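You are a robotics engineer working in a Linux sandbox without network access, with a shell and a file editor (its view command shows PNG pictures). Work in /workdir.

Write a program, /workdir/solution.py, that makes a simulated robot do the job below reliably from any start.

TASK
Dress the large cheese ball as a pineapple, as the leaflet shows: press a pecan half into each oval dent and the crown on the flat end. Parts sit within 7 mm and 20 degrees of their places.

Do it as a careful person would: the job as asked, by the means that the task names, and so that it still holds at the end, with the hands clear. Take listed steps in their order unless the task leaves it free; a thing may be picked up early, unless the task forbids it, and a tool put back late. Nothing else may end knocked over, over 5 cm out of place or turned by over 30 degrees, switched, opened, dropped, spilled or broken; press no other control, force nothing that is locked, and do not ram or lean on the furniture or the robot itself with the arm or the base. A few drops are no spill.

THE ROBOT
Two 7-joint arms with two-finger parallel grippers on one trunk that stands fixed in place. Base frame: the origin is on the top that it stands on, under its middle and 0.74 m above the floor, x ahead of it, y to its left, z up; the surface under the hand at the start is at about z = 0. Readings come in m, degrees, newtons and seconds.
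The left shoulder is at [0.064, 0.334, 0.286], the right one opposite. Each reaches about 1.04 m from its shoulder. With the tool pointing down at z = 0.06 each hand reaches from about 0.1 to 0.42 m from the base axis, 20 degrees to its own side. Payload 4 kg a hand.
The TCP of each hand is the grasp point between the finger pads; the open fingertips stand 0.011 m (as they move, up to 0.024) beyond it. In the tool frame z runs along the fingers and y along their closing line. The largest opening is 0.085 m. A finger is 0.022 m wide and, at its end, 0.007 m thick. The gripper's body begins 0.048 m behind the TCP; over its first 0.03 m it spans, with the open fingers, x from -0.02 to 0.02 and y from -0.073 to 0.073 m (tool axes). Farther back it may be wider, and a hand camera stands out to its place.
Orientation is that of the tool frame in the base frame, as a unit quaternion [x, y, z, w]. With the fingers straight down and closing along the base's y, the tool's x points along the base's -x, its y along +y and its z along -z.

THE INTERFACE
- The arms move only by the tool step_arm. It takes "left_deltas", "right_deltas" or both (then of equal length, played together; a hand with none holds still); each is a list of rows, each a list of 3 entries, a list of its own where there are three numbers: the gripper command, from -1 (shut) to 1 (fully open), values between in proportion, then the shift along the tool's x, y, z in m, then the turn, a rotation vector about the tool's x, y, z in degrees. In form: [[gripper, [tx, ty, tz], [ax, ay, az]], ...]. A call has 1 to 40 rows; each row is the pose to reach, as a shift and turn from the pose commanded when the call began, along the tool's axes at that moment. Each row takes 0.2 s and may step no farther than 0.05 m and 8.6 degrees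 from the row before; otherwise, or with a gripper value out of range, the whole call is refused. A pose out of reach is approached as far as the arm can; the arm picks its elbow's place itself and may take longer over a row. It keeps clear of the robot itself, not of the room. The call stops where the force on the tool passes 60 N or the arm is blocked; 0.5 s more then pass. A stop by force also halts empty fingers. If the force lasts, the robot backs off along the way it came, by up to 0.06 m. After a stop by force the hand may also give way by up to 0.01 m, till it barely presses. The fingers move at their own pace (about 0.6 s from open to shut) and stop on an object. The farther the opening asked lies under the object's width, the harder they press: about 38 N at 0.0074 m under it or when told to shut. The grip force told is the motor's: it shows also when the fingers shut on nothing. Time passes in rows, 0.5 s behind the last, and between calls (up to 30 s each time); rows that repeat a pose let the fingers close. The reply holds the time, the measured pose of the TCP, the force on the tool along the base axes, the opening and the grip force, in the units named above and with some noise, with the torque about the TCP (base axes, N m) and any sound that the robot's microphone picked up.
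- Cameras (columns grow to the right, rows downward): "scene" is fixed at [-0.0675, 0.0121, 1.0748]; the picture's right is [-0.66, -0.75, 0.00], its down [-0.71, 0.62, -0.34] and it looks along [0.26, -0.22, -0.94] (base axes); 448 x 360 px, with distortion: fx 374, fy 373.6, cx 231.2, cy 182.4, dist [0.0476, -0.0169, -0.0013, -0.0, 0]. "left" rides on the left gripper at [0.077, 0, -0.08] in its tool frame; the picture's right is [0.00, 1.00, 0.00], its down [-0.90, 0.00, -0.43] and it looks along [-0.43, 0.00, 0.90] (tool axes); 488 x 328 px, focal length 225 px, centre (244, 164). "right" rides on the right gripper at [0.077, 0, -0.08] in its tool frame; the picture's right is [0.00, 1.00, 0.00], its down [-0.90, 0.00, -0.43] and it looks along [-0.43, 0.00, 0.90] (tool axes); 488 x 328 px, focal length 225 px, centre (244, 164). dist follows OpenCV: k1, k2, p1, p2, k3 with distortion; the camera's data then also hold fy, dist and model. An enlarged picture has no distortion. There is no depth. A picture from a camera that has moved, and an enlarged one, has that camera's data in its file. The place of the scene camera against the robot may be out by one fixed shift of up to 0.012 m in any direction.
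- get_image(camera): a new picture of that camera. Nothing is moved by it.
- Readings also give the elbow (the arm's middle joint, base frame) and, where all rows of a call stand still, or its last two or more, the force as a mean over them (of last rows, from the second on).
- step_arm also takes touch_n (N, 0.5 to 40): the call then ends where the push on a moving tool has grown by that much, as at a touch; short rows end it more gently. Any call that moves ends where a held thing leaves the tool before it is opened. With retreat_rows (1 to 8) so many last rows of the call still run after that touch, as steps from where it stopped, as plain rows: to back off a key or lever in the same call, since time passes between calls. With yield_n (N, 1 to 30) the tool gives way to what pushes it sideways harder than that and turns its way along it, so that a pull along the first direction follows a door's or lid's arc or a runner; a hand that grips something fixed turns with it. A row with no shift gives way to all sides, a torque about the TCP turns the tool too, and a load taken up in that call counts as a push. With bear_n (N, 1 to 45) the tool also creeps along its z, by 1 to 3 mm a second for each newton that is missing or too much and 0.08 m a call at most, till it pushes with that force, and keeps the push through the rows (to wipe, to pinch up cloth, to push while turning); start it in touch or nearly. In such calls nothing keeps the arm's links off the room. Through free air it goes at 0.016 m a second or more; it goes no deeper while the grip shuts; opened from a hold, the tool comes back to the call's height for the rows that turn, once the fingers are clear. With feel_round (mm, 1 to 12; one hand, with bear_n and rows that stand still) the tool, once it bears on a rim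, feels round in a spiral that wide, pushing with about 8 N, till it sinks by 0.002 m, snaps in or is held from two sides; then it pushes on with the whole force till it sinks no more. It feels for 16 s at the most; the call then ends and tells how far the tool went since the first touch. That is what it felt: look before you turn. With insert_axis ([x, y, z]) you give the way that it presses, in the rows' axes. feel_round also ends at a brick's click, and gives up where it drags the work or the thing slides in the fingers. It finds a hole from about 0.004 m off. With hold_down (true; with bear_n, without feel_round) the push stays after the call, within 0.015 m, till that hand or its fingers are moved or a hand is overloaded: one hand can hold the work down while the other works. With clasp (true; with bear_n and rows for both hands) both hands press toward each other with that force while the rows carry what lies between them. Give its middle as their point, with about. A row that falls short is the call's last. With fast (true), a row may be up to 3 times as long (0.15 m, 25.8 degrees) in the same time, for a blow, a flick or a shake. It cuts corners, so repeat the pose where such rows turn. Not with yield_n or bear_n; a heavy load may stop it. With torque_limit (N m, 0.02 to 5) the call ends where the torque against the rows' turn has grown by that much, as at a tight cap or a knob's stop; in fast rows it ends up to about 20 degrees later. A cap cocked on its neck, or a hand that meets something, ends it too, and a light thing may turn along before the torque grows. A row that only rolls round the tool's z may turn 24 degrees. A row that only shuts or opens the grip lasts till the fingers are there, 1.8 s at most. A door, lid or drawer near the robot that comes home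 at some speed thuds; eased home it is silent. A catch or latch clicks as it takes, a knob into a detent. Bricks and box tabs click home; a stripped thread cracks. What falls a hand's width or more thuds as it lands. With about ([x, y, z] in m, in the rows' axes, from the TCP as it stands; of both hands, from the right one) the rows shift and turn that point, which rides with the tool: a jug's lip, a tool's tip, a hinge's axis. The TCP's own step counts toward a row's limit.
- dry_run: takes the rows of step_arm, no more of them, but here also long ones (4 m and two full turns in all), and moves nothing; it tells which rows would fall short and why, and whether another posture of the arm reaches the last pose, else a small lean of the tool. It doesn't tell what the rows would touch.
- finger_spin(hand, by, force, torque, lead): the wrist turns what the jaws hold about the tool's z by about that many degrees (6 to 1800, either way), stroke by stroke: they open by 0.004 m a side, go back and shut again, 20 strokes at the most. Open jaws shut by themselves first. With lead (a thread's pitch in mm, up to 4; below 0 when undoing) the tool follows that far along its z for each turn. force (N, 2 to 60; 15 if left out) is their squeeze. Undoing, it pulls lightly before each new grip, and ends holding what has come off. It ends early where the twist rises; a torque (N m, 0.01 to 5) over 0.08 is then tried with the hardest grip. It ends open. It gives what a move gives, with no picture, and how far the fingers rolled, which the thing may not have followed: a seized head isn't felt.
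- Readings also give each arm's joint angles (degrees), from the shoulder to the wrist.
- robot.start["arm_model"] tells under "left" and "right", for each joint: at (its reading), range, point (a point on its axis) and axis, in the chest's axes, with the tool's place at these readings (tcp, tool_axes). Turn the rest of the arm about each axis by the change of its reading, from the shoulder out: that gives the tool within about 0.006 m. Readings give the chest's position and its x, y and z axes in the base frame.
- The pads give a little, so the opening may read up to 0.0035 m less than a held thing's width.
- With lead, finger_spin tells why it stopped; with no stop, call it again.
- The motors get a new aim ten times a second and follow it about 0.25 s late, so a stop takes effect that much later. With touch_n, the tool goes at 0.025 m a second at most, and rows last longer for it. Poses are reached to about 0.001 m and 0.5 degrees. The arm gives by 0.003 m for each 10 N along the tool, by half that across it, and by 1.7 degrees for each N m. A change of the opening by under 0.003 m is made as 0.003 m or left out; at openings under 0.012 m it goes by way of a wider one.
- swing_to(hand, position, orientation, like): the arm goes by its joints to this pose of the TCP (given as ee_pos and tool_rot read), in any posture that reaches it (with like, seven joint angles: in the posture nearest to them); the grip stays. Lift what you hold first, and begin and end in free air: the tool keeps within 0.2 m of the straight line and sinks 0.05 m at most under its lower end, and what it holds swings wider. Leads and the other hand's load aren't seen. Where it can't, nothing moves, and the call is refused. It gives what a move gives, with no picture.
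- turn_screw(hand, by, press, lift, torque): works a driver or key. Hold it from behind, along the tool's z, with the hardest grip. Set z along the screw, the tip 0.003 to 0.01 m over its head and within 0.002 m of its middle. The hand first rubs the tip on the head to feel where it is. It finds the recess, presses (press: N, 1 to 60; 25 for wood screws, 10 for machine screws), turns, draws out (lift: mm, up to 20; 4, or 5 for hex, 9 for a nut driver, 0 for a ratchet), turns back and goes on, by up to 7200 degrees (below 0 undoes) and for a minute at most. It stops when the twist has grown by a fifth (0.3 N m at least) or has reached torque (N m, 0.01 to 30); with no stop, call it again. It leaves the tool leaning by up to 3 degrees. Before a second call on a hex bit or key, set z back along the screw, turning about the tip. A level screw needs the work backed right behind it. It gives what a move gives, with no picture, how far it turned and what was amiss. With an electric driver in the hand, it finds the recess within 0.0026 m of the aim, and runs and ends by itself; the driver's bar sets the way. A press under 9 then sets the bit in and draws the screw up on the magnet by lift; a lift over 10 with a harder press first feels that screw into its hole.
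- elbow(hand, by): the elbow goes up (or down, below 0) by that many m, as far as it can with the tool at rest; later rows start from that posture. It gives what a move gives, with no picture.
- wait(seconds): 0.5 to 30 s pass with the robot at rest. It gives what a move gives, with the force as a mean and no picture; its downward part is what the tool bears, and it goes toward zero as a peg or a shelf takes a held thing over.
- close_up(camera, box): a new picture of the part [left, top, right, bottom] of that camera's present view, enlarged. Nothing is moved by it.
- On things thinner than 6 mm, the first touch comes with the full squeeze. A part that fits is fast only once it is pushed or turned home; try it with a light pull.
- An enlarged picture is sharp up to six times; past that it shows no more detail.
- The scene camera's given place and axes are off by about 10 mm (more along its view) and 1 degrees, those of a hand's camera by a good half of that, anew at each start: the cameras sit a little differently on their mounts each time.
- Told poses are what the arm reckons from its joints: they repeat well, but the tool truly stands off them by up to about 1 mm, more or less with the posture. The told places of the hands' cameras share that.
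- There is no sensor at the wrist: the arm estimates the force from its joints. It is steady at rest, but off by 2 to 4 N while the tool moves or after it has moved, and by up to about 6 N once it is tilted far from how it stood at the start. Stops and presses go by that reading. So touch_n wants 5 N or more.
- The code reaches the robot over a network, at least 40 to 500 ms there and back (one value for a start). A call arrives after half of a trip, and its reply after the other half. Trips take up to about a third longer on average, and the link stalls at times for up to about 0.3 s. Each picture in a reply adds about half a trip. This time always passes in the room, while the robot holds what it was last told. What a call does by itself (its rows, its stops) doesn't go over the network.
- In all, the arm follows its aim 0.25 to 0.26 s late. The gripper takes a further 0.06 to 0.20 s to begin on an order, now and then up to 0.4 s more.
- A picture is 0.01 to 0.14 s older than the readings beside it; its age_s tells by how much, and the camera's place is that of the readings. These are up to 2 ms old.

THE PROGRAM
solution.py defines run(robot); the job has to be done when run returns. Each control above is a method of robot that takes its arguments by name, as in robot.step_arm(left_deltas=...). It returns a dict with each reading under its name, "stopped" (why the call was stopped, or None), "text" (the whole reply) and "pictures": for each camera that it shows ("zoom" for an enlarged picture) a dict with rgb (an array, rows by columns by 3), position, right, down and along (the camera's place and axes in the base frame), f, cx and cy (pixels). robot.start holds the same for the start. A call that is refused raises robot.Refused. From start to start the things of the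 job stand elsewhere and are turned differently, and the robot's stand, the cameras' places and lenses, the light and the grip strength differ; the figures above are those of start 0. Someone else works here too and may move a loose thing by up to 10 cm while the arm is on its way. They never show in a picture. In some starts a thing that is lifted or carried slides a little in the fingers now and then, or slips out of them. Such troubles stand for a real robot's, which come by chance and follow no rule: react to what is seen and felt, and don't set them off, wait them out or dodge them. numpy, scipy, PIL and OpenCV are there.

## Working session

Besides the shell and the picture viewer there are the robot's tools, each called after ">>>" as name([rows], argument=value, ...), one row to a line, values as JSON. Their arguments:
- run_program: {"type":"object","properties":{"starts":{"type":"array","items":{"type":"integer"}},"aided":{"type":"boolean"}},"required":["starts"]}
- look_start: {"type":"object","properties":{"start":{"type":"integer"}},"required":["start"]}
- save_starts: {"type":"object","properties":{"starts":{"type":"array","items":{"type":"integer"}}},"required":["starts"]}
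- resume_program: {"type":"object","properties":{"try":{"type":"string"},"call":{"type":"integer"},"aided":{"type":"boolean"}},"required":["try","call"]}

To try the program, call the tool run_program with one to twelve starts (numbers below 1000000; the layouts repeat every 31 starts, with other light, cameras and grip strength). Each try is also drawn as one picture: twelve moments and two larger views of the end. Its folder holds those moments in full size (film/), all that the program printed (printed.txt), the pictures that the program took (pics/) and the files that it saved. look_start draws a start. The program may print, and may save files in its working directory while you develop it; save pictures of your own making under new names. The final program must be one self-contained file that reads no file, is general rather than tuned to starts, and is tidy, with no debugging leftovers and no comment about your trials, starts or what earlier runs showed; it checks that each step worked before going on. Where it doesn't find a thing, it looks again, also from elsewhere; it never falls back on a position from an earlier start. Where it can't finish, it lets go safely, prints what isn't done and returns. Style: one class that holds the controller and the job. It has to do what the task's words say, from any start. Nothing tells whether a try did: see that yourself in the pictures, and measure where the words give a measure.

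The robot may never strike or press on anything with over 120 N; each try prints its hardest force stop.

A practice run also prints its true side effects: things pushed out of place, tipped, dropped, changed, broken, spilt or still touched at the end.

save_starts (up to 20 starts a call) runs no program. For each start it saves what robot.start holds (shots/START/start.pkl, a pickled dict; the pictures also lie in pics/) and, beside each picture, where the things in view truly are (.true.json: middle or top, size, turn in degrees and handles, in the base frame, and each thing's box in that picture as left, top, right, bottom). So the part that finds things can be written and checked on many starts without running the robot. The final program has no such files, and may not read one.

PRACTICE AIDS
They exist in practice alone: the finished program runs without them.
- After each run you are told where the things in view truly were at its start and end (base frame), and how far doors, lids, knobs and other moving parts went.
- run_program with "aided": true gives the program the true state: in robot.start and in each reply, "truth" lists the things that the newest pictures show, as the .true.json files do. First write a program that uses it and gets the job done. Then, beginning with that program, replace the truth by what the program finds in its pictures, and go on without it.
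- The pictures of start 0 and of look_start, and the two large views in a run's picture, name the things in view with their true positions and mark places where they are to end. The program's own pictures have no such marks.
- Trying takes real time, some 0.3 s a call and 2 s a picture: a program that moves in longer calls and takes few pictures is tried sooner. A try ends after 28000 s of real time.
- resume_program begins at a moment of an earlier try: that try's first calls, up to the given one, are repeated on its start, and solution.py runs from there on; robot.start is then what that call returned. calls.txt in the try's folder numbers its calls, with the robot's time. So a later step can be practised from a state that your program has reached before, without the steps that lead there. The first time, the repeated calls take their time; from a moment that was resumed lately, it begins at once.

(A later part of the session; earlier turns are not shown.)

```bash
cd /workdir && cat src/00_head.py src/05_init.py src/10_motion.py
```

```text
"""Dress the cheese ball as a pineapple: 14 pecan halves, row by row, then the crown.

Lengths are in metres. A pose is a pair (position, rotation matrix) in the base frame.
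"""
from itertools import product

import cv2
import numpy as np
from scipy.ndimage import binary_fill_holes, distance_transform_edt, gaussian_filter, map_coordinates
from scipy.optimize import least_squares
from scipy.spatial.transform import Rotation

HANDS = ("left", "right")
OTHER = {"left": "right", "right": "left"}
UP = np.array([0.0, 0.0, 1.0])
DOWN = np.diag([-1.0, 1.0, -1.0])  # fingers straight down, closing along y

# The hand.
FULL_OPENING = 0.085
CAMERA_AT = np.array([0.077, 0.0, -0.08])
CAMERA_AXES = Rotation.from_matrix(np.array([[0, 1, 0], [-0.9, 0, -0.43], [-0.43, 0, 0.9]]).T).as_matrix()
AIM_OFF_FINGERS = 11  # degrees from the tool's z to the middle of the part of the picture that the fingers leave free
HAND_SPHERES = np.array([  # x, y, z, radius in the tool frame
    [0, 0, -0.078, 0.034], [0, 0.046, -0.088, 0.025], [0, -0.046, -0.088, 0.025],
    [0, 0, -0.128, 0.041], [0, 0, -0.165, 0.040], [0, 0, -0.205, 0.040], [0, 0, -0.250, 0.042],
    [0.080, 0, -0.104, 0.026], [-0.041, 0, -0.113, 0.024],
    [0.055, 0.024, -0.164, 0.028], [0.055, -0.024, -0.164, 0.028]])
PARKING = {75: 0, 105: 0.75, 45: 1.5, 135: 3, 10: 4.5, -25: 6}  # its bearings from its shoulder, with their cost

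# The mast of the robot's head, as capsules: one end, other end, radius.
MAST = [((0, 0, 0), (0, 0, 0.05), 0.054), ((-0.125, 0, 0.103), (0.075, 0, 0.103), 0.031),
        ((0, 0, 0.11), (-0.16, 0, 0.80), 0.024), ((-0.16, -0.05, 0.95), (-0.16, 0.05, 0.95), 0.16)]

# The ball in the platter's frame (x towards the flat end), in the leaflet's order.
# Each dent: x, y, z in mm, then pitch and roll of its floor in degrees.
DENTS = [(-25.6, 0, 56.6, 1.6, 0), (-67.6, 0, 54.3, -8.7, 0),
         (16.4, 0, 51.8, 12.2, 0), (-109.7, 0, 43.4, -23.0, 0),
         (-46.6, 25.8, 52.8, -3.6, -17.0), (-46.6, -25.8, 52.8, -3.6, 17.0),
         (-4.6, 25.8, 51.5, 7.1, -17.2), (-4.6, -25.8, 51.5, 7.1, 17.2),
         (-88.5, 25.7, 46.2, -15.6, -19.5), (-88.5, -25.7, 46.2, -15.6, 19.5),
         (-25.6, 48.5, 42.6, 1.9, -36.3), (-25.6, -48.5, 42.6, 1.9, 36.3),
         (-67.4, 48.6, 39.6, -9.8, -38.8), (-67.4, -48.6, 39.6, -9.8, 38.8)]
STEEP = range(10, 14)  # a pecan slides out of these dents unless it sticks
DENT_RADII = (0.0165, 0.0100)
SEAT = (60.2, 0, 26.7, 60.0, 0)  # the round mark on the flat end
BALL_TOP = (-37, 0, 56.6, 0, 0)
BALL_CENTRE = np.array([-0.032, 0.0, 0.012])
BALL_RADII = np.array([0.107, 0.068, 0.046])
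PLATTER_RADII = np.array([0.18, 0.10])
# From the platter's rim outwards, and how low the fingers may go there.
PLATTER_PROFILE = (-0.02, -0.012, -0.004, 0.002, 0.003), (0.009, 0.0113, 0.0148, 0.0148, -0.0015)
BOARD_HEIGHT = 0.008

# Solids with oval sections: both radii, then rows of height and share of the radii.
# A pecan half has x along it and z out of its grooved dome.
PECAN = ((0.0153, 0.00905),
         np.array([[-0.0045, 0.96], [-0.002, 1], [0, 1], [0.0015, 0.96], [0.003, 0.79], [0.0045, 0.5]]))
# The crown without the tips of its leaves, from the middle of the tuft by which it is held.
CROWN = ((0.019, 0.019), np.array([[-0.06, 0.72], [-0.005, 1.15], [0.026, 0.6]]))
TUFT_RADIUS = 0.027
SLANTS = {0: 0, 15: 0.3, 30: 0.6, 45: 1, 60: 1.2, 75: 2, 90: 2.4, 102: 3}  # of the fingers to its axis, with their cost
CROWN_STEPS = np.r_[0.009, 0.006, 0.004, 0.003, np.arange(0.0024, -0.009, -0.0006)]
TIP_LIFT = 0.0032  # the fingertips stay this far above the base of a pecan that they hold
PECAN_STEPS = np.r_[0.007, 0.005, 0.0035, np.arange(0.0022, -0.004, -0.0007)]
PROUD = 0.0045  # a pecan that is felt this far above its place lies on something
# Degrees by which the fingers may lean off a dent's normal, across and along it, with their cost.
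LEANS = sorted((0.04 * across ** 2 + 0.1 * abs(along), across, along) for along in (0, 6, -6, 12, -12)
               for across in (0, 3, -3, 5, -5, 7, -7, 10, -10, 14, -14))
PITCHES = (0, 6, -6, 12, -12, 18, -18, 30, -30, 45, -45)  # by which they may lean to shift a pecan
FIRM, LIGHT = 0.0046, 0.0028  # how far under a thing's width the fingers are told to close
SPLAY = 0.002  # the fingertips stand about this much wider than the opening reads
FLIP = np.diag([1.0, -1.0, -1.0])

# The leaflet leans back from its front edge, at the far side of the table.
LEAFLET_WIDTH = 0.42
LEAFLET_LENGTH = 0.30
LEAFLET_LEAN = np.radians(28.3)
TABLE = np.array([[-0.64, -0.62], [0.19, 0.62]])  # two corners, in the leaflet's frame
FREE_ROOM = np.array([[-0.73, -0.69], [0.21, 0.95]])  # walls and furniture may stand beyond this
# Its three dark drawings of the platter: place across and up the sheet, both radii, slant in degrees.
LEAFLET_DRAWINGS = [(-0.1265, 0.0615, 0.069, 0.039, 0), (0.0255, 0.0685, 0.069, 0.029, 13),
                    (0.1515, 0.190, 0.045, 0.019, 14)]

# The map of the table.
CELL = 0.01
GRID = np.moveaxis(np.mgrid[-0.3:1.0:CELL, -1.0:1.0:CELL, 0:1], 0, -1)[:, :, 0]

# Seconds after which the robot gives up.
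TIME_FOR_PECANS = 3000
TIME_FOR_CROWN = 800
TIME_FOR_REPAIRS = 800
TIME_FOR_FIRMING = 3000
TIME_FOR_JOB = 4500

# What a pixel can show.
UNSEEN, ELSE, WOOD, WHITE, BLUE, CHEESE, NUT, GREEN = range(8)


class Setback(Exception):
    """A step could not be done as planned."""


class PineappleDresser:
    """Controls both arms and does the job."""

    def __init__(self, robot):
        self.robot = robot
        self.state = robot.start
        self.random = np.random.default_rng(1)
        self.chain = {hand: self.read_chain(hand) for hand in HANDS}
        self.aim = {hand: self.pose(hand) for hand in HANDS}
        self.opening = {hand: FULL_OPENING for hand in HANDS}
        self.mount_error = {camera: np.zeros(6) for camera in HANDS + ("scene",)}
        self.wood = {}  # each camera's colour of the table, as its white balance
        self.calibrated = False
        self.hands = HANDS  # those whose cameras can be trusted
        self.active = "left"  # the hand that is not parked
        self.held = None  # what the active hand holds, in which grip, and how often it may still go to the ball
        self.refused = []  # postures that a swing could not pass
        self.leaflet = None  # pose of the middle of its front edge, x towards the wall
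        self.platter = None  # pose of its middle on the table
        self.crown = None  # pose of the crown, unless it is held or lost
        self.pecans = []  # where loose pecans were last seen
        self.tried = []  # where a thing was to be taken or put down
        self.dropped = None  # where a thing last slipped out of the fingers
        self.ground = np.full(GRID.shape[:2], UNSEEN)  # what each cell of the table showed
        self.bare = np.zeros(GRID.shape[:2])  # how far round each cell the table is bare
        self.filled = set()  # the dents that hold a pecan
        self.crowned = False
        self.crown_shifts = 0  # how often the crown was put on the table since it was last pressed on
        self.touched = False  # whether a part was put on since the pecans were last firmed up
        self.deadline = TIME_FOR_PECANS

    # ------------------------------------------------------------------ geometry

    @staticmethod
    def turn(axes, degrees):
        return Rotation.from_euler(axes, degrees, degrees=True).as_matrix()

    @staticmethod
    def unit(v):
        return v / np.linalg.norm(v, axis=-1, keepdims=True)

    @staticmethod
    def heading(v):
        return np.degrees(np.arctan2(v[1], v[0]))

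    @staticmethod
    def angle(a, b):
        """Degrees between two unit vectors."""
        return np.degrees(np.arccos(np.clip(a @ b, -1, 1)))

    @staticmethod
    def twist(a, b):
        """Degrees between two orientations."""
        return np.degrees(np.arccos(np.clip(((a * b).sum() - 1) / 2, -1, 1)))

    @staticmethod
    def to_segment(points, a, b):
        a, along = np.asarray(a, float), np.subtract(b, a)
        share = np.clip((points - a) @ along / max(along @ along, 1e-12), 0, 1)
        return np.linalg.norm(points - a - share[..., None] * along, axis=-1)

    @staticmethod
    def tip_reach(opening):
        """How far the fingertips stand beyond the TCP at this opening."""
        return 0.0238 - 0.0571 * (1 - np.sqrt(1 - ((opening / 2 - 0.0046) / 0.0571) ** 2))

    @staticmethod
    def backed(pose, distance):
        """The pose drawn back along the fingers."""
        return pose[0] - distance * pose[1][:, 2], pose[1]

    @staticmethod
    def placed(frame, pose):
        """A pose given in this frame, in the frame's own surroundings."""
        return frame[0] + frame[1] @ pose[0], frame[1] @ pose[1]

    @staticmethod
    def reach(solid, directions):
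        """How far a solid reaches from its middle along each of these directions of its own frame."""
        radii, profile = solid
        wide = np.hypot(radii[0] * directions[..., 0], radii[1] * directions[..., 1])
        return (wide[..., None] * profile[:, 1] + directions[..., 2:] * profile[:, 0]).max(-1)

    @staticmethod
    def upright(axis):
        """An orientation with its z along this axis."""
        return Rotation.align_vectors([axis], [UP])[0].as_matrix()

    def leanings(self, degrees, count=8):
        """Orientations whose z leans this far from the vertical, to all sides."""
        return [self.turn("zyz", [-side, degrees, side]) for side in np.arange(count if degrees else 1) * 360 / count]

    def on_ball(self, place):
        """The pose of a dent or of the crown's seat, with z along its outward normal."""
        origin, axes = self.platter
        return origin + axes @ (np.array(place[:3]) / 1000), axes @ self.turn("yx", place[3:])

    # ------------------------------------------------------------------ kinematics

    def read_chain(self, hand):
        model, chest = self.robot.start["arm_model"][hand], np.array(self.robot.start["chest position"])
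        axis = self.unit(np.array(model["axis"]))
        skew = np.array([np.cross(np.eye(3), a) for a in axis])
        limits = np.radians(model["range"])
        limits[1, 0], limits[2] = -0.6, (-2.1, 2.1)  # the elbow stays up and in front, where swings keep to their plan
        limits[5, 0] = 0  # the wrist bends one way only, since a swing may not pass its straight position
        return {"at": np.radians(model["at"]), "limits": limits, "axis": axis,
                "skew": skew, "skew2": skew @ skew, "point": np.array(model["point"]) + chest,
                "tcp": np.array(model["tcp"]) + chest,
                "tool": Rotation.from_matrix(np.array(model["tool_axes"]).T).as_matrix()}

    def forward(self, hand, q):
        """TCP, tool axes, joint points and joint axes for each row of joint angles."""
        chain, q = self.chain[hand], np.atleast_2d(q)
        change = (q - chain["at"])[..., None, None]
        turns = np.eye(3) + np.sin(change) * chain["skew"] + (1 - np.cos(change)) * chain["skew2"]
        rot, shift = np.broadcast_to(np.eye(3), (len(q), 3, 3)), np.zeros((len(q), 3))
        points, axes = np.empty((len(q), 7, 3)), np.empty((len(q), 7, 3))
        for i in range(7):
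            points[:, i] = rot @ chain["point"][i] + shift
            axes[:, i] = rot @ chain["axis"][i]
            rot = rot @ turns[:, i]
            shift = points[:, i] - rot @ chain["point"][i]
        return rot @ chain["tcp"] + shift, rot @ chain["tool"], points, axes

    def inverse(self, hand, pose, q, steps):
        """Damped least squares from each row of q; also tells which rows reach the pose."""
        q = np.array(q, ndmin=2)
        for _ in range(steps):
            tcp, tool, points, axes = self.forward(hand, q)
            twist = Rotation.from_matrix(pose[1] @ tool.transpose(0, 2, 1)).as_rotvec()
            error = np.c_[pose[0] - tcp, 0.3 * twist]
            if np.abs(error).max() < 1e-4:
                break
            jac = np.concatenate([np.cross(axes, tcp[:, None] - points), 0.3 * axes], 2)
            gram = jac.transpose(0, 2, 1) @ jac + 1e-4 * np.eye(6)
            step = (jac @ np.linalg.solve(gram, error[..., None]))[..., 0]
            q += step * np.minimum(1, 0.4 / (np.abs(step).max(1) + 1e-9))[:, None]
        return q, np.linalg.norm(error, axis=1) < 1e-3

    def seeds(self, hand, pose):
        """Rough postures for a pose: the elbow swung about the shoulder-wrist line, the shoulder bent either way."""
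        chain = self.chain[hand]
        shoulder, wrist = chain["point"][1], pose[0] - 0.309 * pose[1][:, 2]
        span = np.linalg.norm(wrist - shoulder)
        if not 0.22 < span < 0.733:
            return np.empty((0, 7))
        line = (wrist - shoulder) / span
        along = (0.421 ** 2 - 0.314 ** 2 + span ** 2) / (2 * span)
        side = self.unit(np.cross(line, UP + [1e-3, 0, 0]))
        swivel = np.radians(np.arange(-88, 89, 11))[:, None]
        elbow = shoulder + along * line + np.sqrt(0.421 ** 2 - along ** 2) * (
            np.cos(swivel) * np.cross(side, line) + np.sin(swivel) * side)
        upper, fore = self.unit(elbow - shoulder), self.unit(wrist - elbow)
        upper, fore = np.tile(upper, (2, 1)), np.tile(fore, (2, 1))
        fingers = np.broadcast_to(pose[1][:, 2], upper.shape)
        q = np.zeros((len(upper), 7))
        links = (np.broadcast_to(UP, upper.shape), upper, fore, fingers)
        for k, sign in enumerate((np.repeat([[1], [-1]], len(swivel), 0), 1, 1)):
            axes = self.forward(hand, q)[3]
            q[:, 2 * k] = self.angle_about(axes[:, 2 * k + 1], sign * np.cross(links[k], links[k + 1]), axes[:, 2 * k])
            axes = self.forward(hand, q)[3]
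            q[:, 2 * k + 1] = self.angle_about(links[k], links[k + 1], axes[:, 2 * k + 1])
        _, tool, _, axes = self.forward(hand, q)
        q[:, 6] = self.angle_about(tool[:, :, 0], np.broadcast_to(pose[1][:, 0], upper.shape), axes[:, 6])
        return q

    @staticmethod
    def angle_about(a, b, axis):
        """Radians that turn a onto b about the axis, row by row."""
        flat = (a * b).sum(1) - (a * axis).sum(1) * (b * axis).sum(1)
        return np.arctan2((np.cross(a, b) * axis).sum(1), flat)

    def joint_room(self, hand, q):
        """Degrees to the nearest joint limit or, roughly, to a singular posture."""
        limits, (tcp, _, points, axes) = self.chain[hand]["limits"], self.forward(hand, q)
        jac = np.concatenate([np.cross(axes, tcp[:, None] - points), 0.3 * axes], 2)
        weakest = np.sqrt(np.abs(np.linalg.eigvalsh(jac.transpose(0, 2, 1) @ jac)[:, 0]))
        return np.minimum(np.degrees(np.minimum(q - limits[:, 0], limits[:, 1] - q)).min(-1), 400 * (weakest - 0.035))

    # ------------------------------------------------------------------ clearance

    def body(self, hand, q, opening):
        """The arm as spheres: 8 for the fingers and their load, then hand, wrist, forearm, elbow and upper arm."""
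        tcp, tool, points, axes = self.forward(hand, q)
< truncated lines 288-358 >
...he arm. Working fingers may come close to the work.

        beside is the posture of the other arm; without it only that arm's column counts.
        """
        centres, radii = self.body(hand, q, opening)
        work = self.to_low_things(centres)
        if working:
            work[:, :8] = 1.0
        gap = np.minimum(np.minimum(work, self.to_fixtures(centres)), self.to_column(OTHER[hand], centres))
        gap[:, :-7] = np.minimum(gap[:, :-7], self.to_column(hand, centres[:, :-7]))
        folded = np.linalg.norm(centres[:, :21, None] - centres[:, None, -9:], axis=-1) - radii[-9:]
        gap[:, :21] = np.minimum(gap[:, :21], folded.min(-1))
        if beside is not None:
            others, sizes = self.body(OTHER[hand], beside, self.opening[OTHER[hand]])
            gap = np.minimum(gap, (np.linalg.norm(centres[:, :, None] - others, axis=-1) - sizes).min(-1) - 0.012)
        return (gap - radii).min(1)

    # ------------------------------------------------------------------ planning

    def joints(self, hand):
        return np.radians(self.state[hand + "_joint angles"])

    @staticmethod
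    def between(start, end, step=0.04, degrees=8.0):
        """Evenly spaced poses on the straight way from start to end."""
        twist = Rotation.from_matrix(start[1].T @ end[1]).as_rotvec()
        count = int(np.ceil(max(np.linalg.norm(end[0] - start[0]) / step,
                                np.degrees(np.linalg.norm(twist)) / degrees, 1e-6)))
        return [(start[0] + share * (end[0] - start[0]), start[1] @ Rotation.from_rotvec(share * twist).as_matrix())
                for share in np.arange(1, count + 1) / count]

    def follow(self, hand, q, poses, opening, beside=None):
        """Track straight moves through the poses from each posture; gives the least gap and joint room."""
        gap, room = np.ones(len(q)), np.full(len(q), 180.0)
        for start, end in zip(poses, poses[1:]):
            for pose in self.between(start, end, 0.035, 14.0):
                moved, reached = self.inverse(hand, pose, q, 5)
                smooth = reached & (np.abs(moved - q).max(1) < 0.6)
                q = moved
                gap = np.minimum(gap, self.clearance(hand, q, opening, True, beside))
                room = np.minimum(room, np.where(smooth, self.joint_room(hand, q), -1))
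        return gap, room

    def plan(self, hand, poses, opening=None, start=None):
        """The best posture at poses[0] from which straight moves lead through the rest.

        Gives a dict with the hand, the poses, the posture and its cost, or None.
        """
        opening = self.opening[hand] if opening is None else opening
        start = self.joints(hand) if start is None else start
        seeds = self.seeds(hand, poses[0])
        if not len(seeds):
            return None
        seeds = seeds[self.joint_room(hand, seeds) > 0]
        q, reached = self.inverse(hand, poses[0], np.r_[[start], seeds], 12)
        q = q[reached & (self.joint_room(hand, q) > 9)]
        if len(q):
            gap = self.clearance(hand, q, opening)
            q, gap = q[gap > 0.008], gap[gap > 0.008]
        if not len(q):
            return None
        later_gap, room = self.follow(hand, q, poses, opening)
        gap, room = np.minimum(gap, later_gap), np.minimum(room, self.joint_room(hand, q))
        change = np.abs(q - start) * [1, 1, 1, 1, 0.8, 0.8, 0.6]
        cost = (change.max(1) + 0.2 * change.sum(1) + 4 * (0.71 - self.forward(hand, q)[2][:, 3, 2])
                + 100 * np.maximum(0, 0.02 - gap) + 0.15 * np.maximum(0, 16 - room) + 0.7 * (q[:, 1] < 0)
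                + 3 * self.refusals_near(q, 0.25))
        cost[(gap < 0.004) | (room < 5)] = np.inf
        best = cost.argmin()
        if np.isinf(cost[best]):
            return None
        return {"hand": hand, "poses": poses, "q": q[best], "cost": cost[best], "gap": gap[best]}

    def refusals_near(self, q, radians):
        return (np.abs(q[:, None] - np.reshape(self.refused, (-1, 7))).max(-1) < radians).sum(1)

    @staticmethod
    def cheapest(plans):
        return min((plan for plan in plans if plan), key=lambda plan: plan["cost"], default=None)

    def route(self, hand, goal):
        """Joint waypoints from the present posture to the goal (RRT-connect with shortcuts), or None."""
        start, beside, opening = self.joints(hand), self.joints(OTHER[hand]), self.opening[hand]
        ends = np.array([start, goal])
        end_gaps, end_rooms = self.clearance(hand, ends, opening, beside=beside), self.joint_room(hand, ends)
        highest = max(-0.35, self.forward(hand, ends)[1][:, 2, 2].max() + 0.1)  # the fingers keep pointing down

        def free_part(a, b):
            q = np.linspace(a, b, int(np.abs(b - a).max() / 0.035) + 2)
            away = np.abs(q[:, None] - ends).max(-1)
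            gap = np.minimum(0.028, (end_gaps - 0.002 + 0.05 * away).min(1))
            room = np.minimum(3, (end_rooms - 4 + 5 * away).min(1))
            blocked = np.flatnonzero((self.clearance(hand, q, opening, beside=beside) < gap)
                                     | (self.joint_room(hand, q) < room) | (self.forward(hand, q)[1][:, 2, 2] > highest)
                                     | (self.refusals_near(q, 0.12) > 0) & (away.min(1) > 0.2))
            return (b, True) if not len(blocked) else (q[max(blocked[0] - 2, 0)], False)

        if free_part(start, goal)[1]:
            return [goal]
        limits = self.chain[hand]["limits"] + [0.2, -0.2]
        trees = [[(start, None)], [(goal, None)]]
        for attempt in range(1500):
            spread = 0.25 + attempt / 300
            target = start + self.random.uniform() * (goal - start) + self.random.normal(0, spread, 7)
            target = np.clip(target, limits[:, 0], limits[:, 1])
            for tree in trees if attempt % 2 else trees[::-1]:
                nearest = min(tree, key=lambda node: np.abs(node[0] - target).sum())
                target, joined = free_part(nearest[0], target)
                tree.append((target, nearest))
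            if joined:
                break
        else:
            return None
        halves = [[], []]
        for half, tree in zip(halves, trees):
            node = tree[-1]
            while node:
                half.append(node[0])
                node = node[1]
        path = halves[0][::-1] + halves[1][1:]
        path = [a + share * (b - a) for a, b in zip(path, path[1:]) for share in (0, 1 / 3, 2 / 3)] + [goal]
        waypoints, here = [], 0
        while here < len(path) - 1:
            here = next(k for k in range(len(path) - 1, here, -1)
                        if k == here + 1 or free_part(path[here], path[k])[1])
            waypoints.append(path[here])
        return waypoints

    def hops(self, hand, a, b):
        """Split a joint move into hops in which the tool stays near a straight line."""
        tcp = self.forward(hand, np.linspace(a, b, 12))[0]
        sag = min(tcp[0, 2], tcp[-1, 2]) - tcp[:, 2].min()
        if np.abs(b - a).max() < 1.6 and sag < 0.025 and self.to_segment(tcp, tcp[0], tcp[-1]).max() < 0.1:
            return [b]
        return self.hops(hand, a, (a + b) / 2) + self.hops(hand, (a + b) / 2, b)

    # ------------------------------------------------------------------ moving

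    def pose(self, hand):
        return (np.array(self.state[hand + "_ee_pos"]),
                Rotation.from_quat(self.state[hand + "_tool_rot"]).as_matrix())

    def swing(self, hand, pose, q):
        try:
            self.state = self.robot.swing_to(hand=hand, position=pose[0].tolist(), like=np.degrees(q).tolist(),
                                             orientation=Rotation.from_matrix(pose[1]).as_quat().tolist())
        except self.robot.Refused as refusal:
            self.refused += [q, (q + self.joints(hand)) / 2]
            raise Setback(f"swing refused: {refusal}") from refusal
        self.aim[hand] = pose
        self.check_arrival(hand, 0.004)
        if np.abs(self.joints(hand) - q).max() > 0.6:
            raise Setback(f"the {hand} arm took another posture")

    def is_holding(self, hand):
        return self.state[hand + "_grip_width"] > self.opening[hand] + 0.0009 or self.state[hand + "_grip_force"] > 1.5

    def check_arrival(self, hand, within):
        position, axes = self.pose(hand)
        if self.held and not self.is_holding(self.held["hand"]):
            self.held, self.dropped, self.aim[hand] = None, self.pose(self.active)[0] * [1, 1, 0], (position, axes)
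            self.map_ground(self.dropped, 0.2, UNSEEN)
            raise Setback("it slipped out of the fingers")
        if self.held and self.state["stopped"]:
            self.held["tries"] = 0  # it may have slid in the fingers
        off = np.linalg.norm(position - self.aim[hand][0])
        if self.state["stopped"] or off > within or self.twist(axes, self.aim[hand][1]) > 3.5:
            self.aim[hand] = position, axes
            raise Setback(f"the {hand} hand did not arrive: {self.state['stopped'] or 'it fell short'}")

    def go(self, plan):
        """Bring the arm to the first pose of a plan, with the other arm out of its way."""
        hand, goal = plan["hand"], plan["q"]
        gap = self.least_gap(plan, self.joints(OTHER[hand]))
        if self.active == OTHER[hand] or gap < 0.025 and gap < self.least_gap(plan) - 0.004:
            self.park(OTHER[hand], plan)
        self.active = hand
        waypoints = self.route(hand, goal)
        if waypoints is None:
            self.park(OTHER[hand], plan)
            waypoints = self.route(hand, goal)
        self.travel(hand, waypoints, plan["poses"][0])

    def travel(self, hand, waypoints, pose):
        if waypoints is None:
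            raise Setback(f"no free way for the {hand} arm")
        path = [self.joints(hand)] + waypoints
        hops = [q for a, b in zip(path, path[1:]) for q in self.hops(hand, a, b)]
        for q in hops[:-1]:
            tcp, tool = self.forward(hand, q)[:2]
            self.swing(hand, (tcp[0], tool[0]), q)
        self.swing(hand, pose, hops[-1])

    def least_gap(self, plan, beside=None):
        """The least gap all through a plan, with the other arm in the posture beside."""
        hand, q, opening = plan["hand"], plan["q"][None], self.opening[plan["hand"]]
        return min(self.clearance(hand, q, opening, True, beside)[0],
                   self.follow(hand, q, plan["poses"], opening, beside)[0][0])

    def park(self, hand, wanted=None):
        """Fold the arm up beside its column, where it leaves room for the other arm's plan."""
        side, shoulder = (1 if hand == "left" else -1), self.chain[hand]["point"][1]
        plans = []
        for (bearing, penalty), radius in product(PARKING.items(), (0.28, 0.44)):
            outward = self.turn("z", side * bearing)
            position = shoulder + outward @ [radius, 0, 0.07]
            plan = self.cheapest(self.plan(hand, [(position, outward @ self.turn("z", roll) @ DOWN)])
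                                 for roll in (0, 90, -90, 180))
            if plan and plan["gap"] > 0.015:
                gap = self.least_gap(wanted, plan["q"]) if wanted else 1
                if gap > 0.003:
                    tight = max(0, 0.025 - gap) + max(0, 0.03 - plan["gap"])
                    plans.append(dict(plan, cost=plan["cost"] + penalty + 15 * radius + 1000 * tight))
        for plan in sorted(plans, key=lambda plan: plan["cost"]):
            waypoints = self.route(hand, plan["q"])
            if waypoints:
                return self.travel(hand, waypoints, plan["poses"][0])
        raise Setback(f"nowhere to park the {hand} arm")

    def glide(self, hand, *poses, opening=None, step=0.03, rest=1, within=0.003, **options):
        """Move straight through the poses, then rest for some rows; without poses only the fingers move."""
        if opening is not None:
            self.opening[hand] = opening
        start = self.aim[hand]
        path = [p for a, b in zip((start,) + poses, poses) for p in self.between(a, b, step)]
        path += [poses[-1] if poses else start] * rest
        command = 2 * self.opening[hand] / FULL_OPENING - 1
        for first in range(0, len(path), 40):
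            origin, axes = self.aim[hand]
            part = path[first:first + 40]
            rows = [[command, (axes.T @ (position - origin)).tolist(),
                     Rotation.from_matrix(axes.T @ tool).as_rotvec(degrees=True).tolist()] for position, tool in part]
            try:
                self.state = self.robot.step_arm(**{hand + "_deltas": rows}, **options)
            except self.robot.Refused as refusal:
                raise Setback(f"move refused: {refusal}") from refusal
            self.aim[hand] = part[-1]
            self.check_arrival(hand, within)

    def set_opening(self, hand, opening):
        if abs(opening - self.opening[hand]) > 1e-4:
            self.glide(hand, opening=opening, rest=4, within=0.012)
        return self.state[hand + "_grip_width"]

    def grasp(self, hand, grip):
        """Close the fingers no harder than needed: a hard grip squashes a pecan, and jolts the ball in pressing."""
        for opening in grip["width"] - grip["squeeze"] - 0.0009 * np.arange(5):
            if self.opening[hand] < opening + 0.0035:
                self.set_opening(hand, opening + 0.0055)
            if self.set_opening(hand, opening) > opening + 0.0012 and self.state[hand + "_grip_force"] > 4.2:
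                return
        raise Setback("the fingers closed on nothing")

    def feel_to(self, hand, pose):
        """Move slowly to the pose; tells whether the hand got there without meeting anything."""
        held = self.held
        try:
            self.glide(hand, pose, touch_n=10)
        except Setback:
            if held is not self.held:
                raise
            return False
        return True

    def press(self, hand, pose, normal, heights, force, lag=0.006):
        """Step down through these heights over the pose till the push has grown by force or the hand lags behind.

        Gives the height at which that happened, or None. High up it takes a clearer push, since the reading wanders.
        """
        pushes = []
        for height in heights:
            self.glide(hand, (pose[0] + height * normal, pose[1]), rest=3, within=0.012)
            pushes.append(normal @ self.state[hand + "_contact_force"])
            reached = (self.pose(hand)[0] - pose[0]) @ normal
            if pushes[-1] - np.median(pushes) > force + 1500 * max(0, height - 0.0015) or reached > height + lag:
                return reached
        return None

    def withdraw(self, hand, *poses):
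        """Back away from the work through the poses, also where such a move is stopped once."""
        for pose in poses:
            try:
                self.glide(hand, pose, within=0.012)
            except Setback:
                self.glide(hand, pose, within=0.012)
```

```bash
cd /workdir && cat src/40_handling.py
```

```text
    # ------------------------------------------------------------------ taking and putting down

    def pecan_grip(self, yaw, pitch=0, slide=0.0, gap=0.006, side=np.eye(3), lift=0.0):
        """A grip on a pecan: the fingers turned by yaw from across it, leaning by pitch, slid sideways and lifted.

        Gives the tool's pose in the pecan's frame, and over the spot on which the pecan is put down again.
        """
        width = 2 * self.reach(PECAN, self.turn("z", yaw)[:, 1])
        axes, lower = self.turn("y", pitch) @ DOWN, np.copysign(1, pitch)
        corner = [lower * np.interp(abs(pitch), (0, 15, 30, 45, 65), (11, 4.5, 1.5, 0, -2)) / 1000 + slide, 0,
                  (0.0016 if pitch else TIP_LIFT) + lift - 0.0045]
        tcp = corner + lower * 0.011 * axes[:, 0] - self.tip_reach(width) * axes[:, 2]
        pose = self.placed((np.zeros(3), self.turn("z", yaw)), (tcp, axes))
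        cost = (np.interp(abs((yaw + 90) % 180 - 90), (0, 20, 40, 90), (0, 1, 3, 1.5)) + abs(pitch) / 15
                + 200 * abs(slide) + 300 * (0.006 - gap) + 400 * abs(lift))
        return {"pose": self.placed((np.zeros(3), side), pose), "rest": (pose[0] + 0.0055 * UP, pose[1]),
                "width": width, "squeeze": FIRM, "gap": gap, "cost": cost}

    def plain_grips(self, leaning, gaps=(0.006,)):
        """The grips in which a pecan can be pressed into a dent, the fingers turned about their ends by leaning."""
        ends, grips = (TIP_LIFT - 0.0045) * UP, []
        raised = ends + np.abs(leaning[2, :2]) @ [0.0055, 0.0045] * UP
        for yaw, gap in product((0, 180), gaps):
            grip = self.pecan_grip(0, gap=gap)
            tcp, axes = self.placed((raised, self.turn("z", yaw) @ leaning), (grip["pose"][0] - ends, grip["pose"][1]))
            grips.append(dict(grip, pose=(tcp, axes), rest=(tcp + 0.0055 * UP, axes), leaning=leaning))
        return grips

    def shifting_grips(self, pose, floor=-1.0):
        """Grips on a pecan that lies anyhow, with the fingertips as low as its surroundings and the floor allow."""
        place, turned = pose
        level = self.upright(self.outward(place) if self.lies_on_ball(place) else UP)
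        level = level @ self.turn("z", self.heading(turned[:, 0] @ level))
        skin = np.concatenate([self.oval(np.multiply(PECAN[0], share), 48) + z * UP for z, share in PECAN[1]])
        skin, up, grips = skin @ turned.T, level[:, 2], []
        bottom = (skin @ up).min()
        for yaw, pitch, gap in product(range(0, 180, 10), PITCHES, (0.006, 0.003)):
            bearing = level @ self.turn("z", yaw)
            axes = bearing @ self.turn("y", pitch) @ DOWN
            across = skin @ axes[:, 1]
            flanks = skin[across > across.max() - 0.0007], skin[across < across.min() + 0.0007]
            skew = self.angle(self.unit(flanks[0].mean(0) - flanks[1].mean(0)), axes[:, 1])
            width, reach = np.ptp(across), self.tip_reach(np.ptp(across))
            middle = (across.max() - width / 2) * axes[:, 1] - reach * axes[:, 2]
            closed, opened = (self.finger_room((middle, axes), width, room) for room in (0, gap))
            least = bottom + np.interp(abs(pitch), (0, 12), (TIP_LIFT, 0.0016)) - (closed @ up).min()
            for slide in np.arange(-6, 7)[:, None] * 0.0015 * bearing[:, 0]:
                points = place + slide + np.r_[closed, opened]
                sunk = np.maximum(self.lowest(points), floor) - points[:, 2]
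                tcp = middle + slide + max(least, sunk.max() + 1e-5) * up
                on_pads = [(flank - tcp) @ axes for flank in flanks]
                hold = min(np.minimum(0.011 - np.abs(p[:, 0]), 2 * (reach - p[:, 2])).max() for p in on_pads)
                cost = (50 * (width - 0.018) + skew / 10 + abs(pitch) / 20 + 300 * (0.006 - gap)
                        + 500 * max(0, 0.006 - hold) + 50 * np.linalg.norm(slide))
                for tool in (axes, axes @ self.turn("z", 180)) if hold > 0.002 else ():
                    grips.append({"pose": (tcp @ turned, turned.T @ tool), "width": width, "squeeze": FIRM,
                                  "rest": (tcp @ level + (0.001 - bottom) * UP, level.T @ tool), "gap": gap,
                                  "cost": cost})
        return grips

    def flipping_grips(self):
        """Taken from low on one side and let go from low on the other, a pecan tips over onto its base."""
        rest = np.array([-0.02, 0, 0.027]), self.turn("y", -50) @ DOWN
        return [dict(self.pecan_grip(yaw, 65, side=FLIP), rest=rest) for yaw in (0, 180)]

    def edge_grips(self, pose):
        """A pecan that stands on its edge is taken by its ends and let go leaning, so that it falls onto its base."""
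        way, grips = np.sign(pose[1][2, 1]), []
        for yaw, slide, gap, lift in product((90, 270), (0, 0.007, -0.007), (0.006, 0.003), (-0.004, 0)):
            grip = self.pecan_grip(yaw, 0, slide, gap, self.turn("x", -90 * way), lift)
            leaning = (0.014 + abs(slide)) * UP, self.turn("x", 35 * way)
            grips.append(dict(grip, rest=self.placed(leaning, grip["pose"])))
        return [grip for grip in grips if grip["rest"][1][2, 0] > 0]  # with the camera on the upper side

    def crown_grip(self, roll, slant, side):
        """The tool's pose in the crown's frame, with the fingertips just past the middle of the tuft."""
        return self.backed((np.zeros(3), self.turn("zyz", [roll, slant, side]) @ DOWN), 0.007)

    def crown_grips(self, pose):
        """Grips on the crown's tuft, the fingers slanted to its axis and closing about level.

        Where the slant allows it, the crown is put down standing.
        """
        grips = []
        for slant, cost in SLANTS.items():
            resting = (0.059 * UP, np.eye(3)) if slant <= 60 else ((TUFT_RADIUS + 0.003) * UP, pose[1])
            for side in range(0, 360, 30 if pose[1][2, 2] > 0.9 else 10):
                for roll in (0, 180):
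                    grip = self.crown_grip(roll, slant, side)
                    closing, pointing = (pose[1] @ grip[1])[2, 1:]
                    if abs(closing) < 0.1 and pointing < -0.45:
                        grips.append({"pose": grip, "rest": self.placed(resting, grip), "width": 2 * TUFT_RADIUS,
                                      "squeeze": FIRM, "gap": 0.012, "cost": cost, "slant": slant, "roll": roll})
        return grips

    def finger_room(self, tool, width, gap):
        """Points all through the room that the ends of the fingers need to close on a thing of this width."""
        half = width / 2 + gap
        local = np.stack(np.meshgrid(np.linspace(-0.011, 0.011, 5), np.outer([1, -1], [half, half + 0.007]),
                                     self.tip_reach(width) - np.array([0, 0.005, 0.012, 0.025])), -1)
        return (tool[0] + local.reshape(-1, 1, 3) @ tool[1].T + self.oval(min(0.4 * gap, 0.003), 6)).reshape(-1, 3)

    def lowest(self, points):
        """How low the fingers may go at these points, over the table or the platter with its raised rim."""
        return np.interp(self.to_platter_rim(points), *PLATTER_PROFILE)

    def over_platter(self, points):
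        return (points[:, 2] > self.lowest(points)).all()

    def fingers_fit(self, tool, grip, thing):
        """Whether the views show that all the room which the fingers need round the thing is empty."""
        place, points = thing["pose"][0], self.finger_room(tool, grip["width"], grip["gap"])
        margin = -0.004 if self.lies_on_ball(place) else 0.003
        closed = self.finger_room(tool, grip["width"], 0)
        if not self.over_platter(np.r_[points, closed]) or self.to_ball(points).min() < margin:
            return False
        if thing["solid"] is CROWN:
            return True
        knuckles = np.array(list(product((-0.02, 0.02), np.linspace(-1, 1, 5) * (grip["width"] / 2 + 0.015), [-0.02])))
        if self.to_ball(tool[0] + knuckles @ tool[1].T, 0.007).min() < 0.003:  # they would brush the seated pecans
            return False
        empty, raised = points[:, 2] > place[2] + 0.018, points[:, 2] > BOARD_HEIGHT + 0.0008
        for view in thing["views"]:
            kinds = self.sample(view, view["kinds"], points)
            empty |= np.isin(kinds, (WOOD, CHEESE)) | raised & ~np.isin(kinds, (UNSEEN, NUT))
        return empty.all() and self.to_crown(points).min() > -0.002

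    def way_to(self, tool, solid=PECAN):
        """From hovering over a grip down into it."""
        size = 1 if solid is PECAN else 1.4
        return [(self.backed(tool, 0.035 * size)[0] + 0.03 * size * UP, tool[1]), self.backed(tool, 0.02 * size), tool]

    def taking_plan(self, thing, grips):
        """The best plan to take the thing by one of the grips; a grip may name its hand and what it costs later on."""
        plans = []
        for grip in sorted(grips, key=lambda grip: grip["cost"]):
            if plans and grip["cost"] > plans[0]["grip"]["cost"] + 1.1:
                break
            tool = self.placed(thing["pose"], grip["pose"])
            if "views" in thing and not self.fingers_fit(tool, grip, thing):
                continue
            for hand in [grip["hand"]] if "hand" in grip else self.hands:
                plan = self.plan(hand, self.way_to(tool, thing["solid"]), grip["width"] + 2 * grip["gap"])
                if plan:
                    cost = plan["cost"] + 2 * grip["cost"] + grip.get("later", 0) + 1.5 * (hand != self.active)
                    plans.append(dict(plan, grip=grip, cost=cost))
        return self.cheapest(plans)

    def confirm(self, hand, thing):
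        """Make sure from hovering that the thing still lies there; gives its pose, measured more closely."""
        place, axes = thing["pose"]
        if thing["solid"] is PECAN:
            sighting = self.sight(self.photo(hand, place, 0.028), PECAN, place, 0.014)
            if sighting and np.linalg.norm(np.cross(sighting["ray"], place - sighting["eye"])) < 0.003:
                closer, turned = self.fit_thing(PECAN, thing["sightings"] + [sighting])["pose"]
                turned = turned @ self.turn("z", 180 * (turned[:, 0] @ axes[:, 0] < 0))
                return (closer, turned) if self.twist(turned, axes) < 12 else (place, axes)
        view = self.photo(hand)
        if thing["solid"] is CROWN and self.crown_shows(view) > 0.7:
            return place, axes
        self.take_note(view)
        raise Setback("it is not under the hand")

    def take(self, plan, thing, for_ball=False):
        """Hover, make sure that the thing still lies there, close the fingers on it and lift it."""
        hand, grip, solid = plan["hand"], plan["grip"], thing["solid"]
        self.set_opening(hand, grip["width"] + 2 * grip["gap"] - SPLAY)
        self.go(plan)
        pose = self.confirm(hand, thing)
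        hover, above, tool = self.way_to(self.placed(pose, grip["pose"]), solid)
        if plan["gap"] > 0.015:
            self.glide(hand, above)
        elif not self.feel_to(hand, above):
            raise Setback("the hand met something")
        if not self.feel_to(hand, tool):
            raise Setback("the fingers met something")
        self.grasp(hand, grip)
        self.held = {"hand": hand, "grip": grip, "solid": solid, "tries": 3 * for_ball}
        if solid is PECAN:
            self.forget_pecan(pose[0])
        else:
            self.crown = None
        self.glide(hand, above, hover, within=0.006)

    def holds(self, solid):
        """Whether the hand holds such a thing, ready for the ball; any other is put down."""
        if self.held and (self.held["solid"] is not solid or not self.held["tries"]):
            self.put_down()
        if self.held:
            self.held["tries"] -= 1
        return bool(self.held)

    def putting_plan(self, room, usable):
        """A plan to put the held thing down where there is this much room and the spot is usable, or None."""
        hand, grip = self.held["hand"], self.held["grip"]
        for place in self.bare_spots(room)[:60]:
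            plans = []
            for spot in [(place, self.turn("z", yaw)) for yaw in range(0, 360, 45)]:
                poses = self.way_to(self.placed(spot, grip["rest"]), self.held["solid"])
                plan = self.plan(hand, poses, grip["width"] + 0.012)
                if plan:
                    plans.append(dict(plan, spot=spot))
            for plan in sorted(plans, key=lambda plan: plan["cost"]):
                if usable(plan["spot"]):
                    return plan
        return None

    def put_down(self, usable=lambda spot: True):
        """Lay the held thing on a bare spot, one that is usable if there is any."""
        hand, grip, solid = self.held["hand"], self.held["grip"], self.held["solid"]
        plan = (self.putting_plan(0.065, usable) or self.putting_plan(0.04, usable)
                or self.putting_plan(0.03, lambda spot: True))
        if not plan:
            self.look_further()
            raise Setback("there is no bare spot within reach")
        (hover, above, tool), place = plan["poses"], plan["spot"][0]
        self.tried.append(place)
        self.go(plan)
        self.glide(hand, above)
        self.feel_to(hand, tool)
        self.tried.pop()
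        self.held = None
        self.map_ground(place, 0.015, ELSE)
        if solid is PECAN:
            self.pecans.append(place + 0.006 * UP)
        else:
            self.crown = place + 0.06 * UP, np.eye(3)
        self.set_opening(hand, grip["width"] + (0.006 if solid is PECAN else 0.02))
        self.withdraw(hand, above, hover)
```

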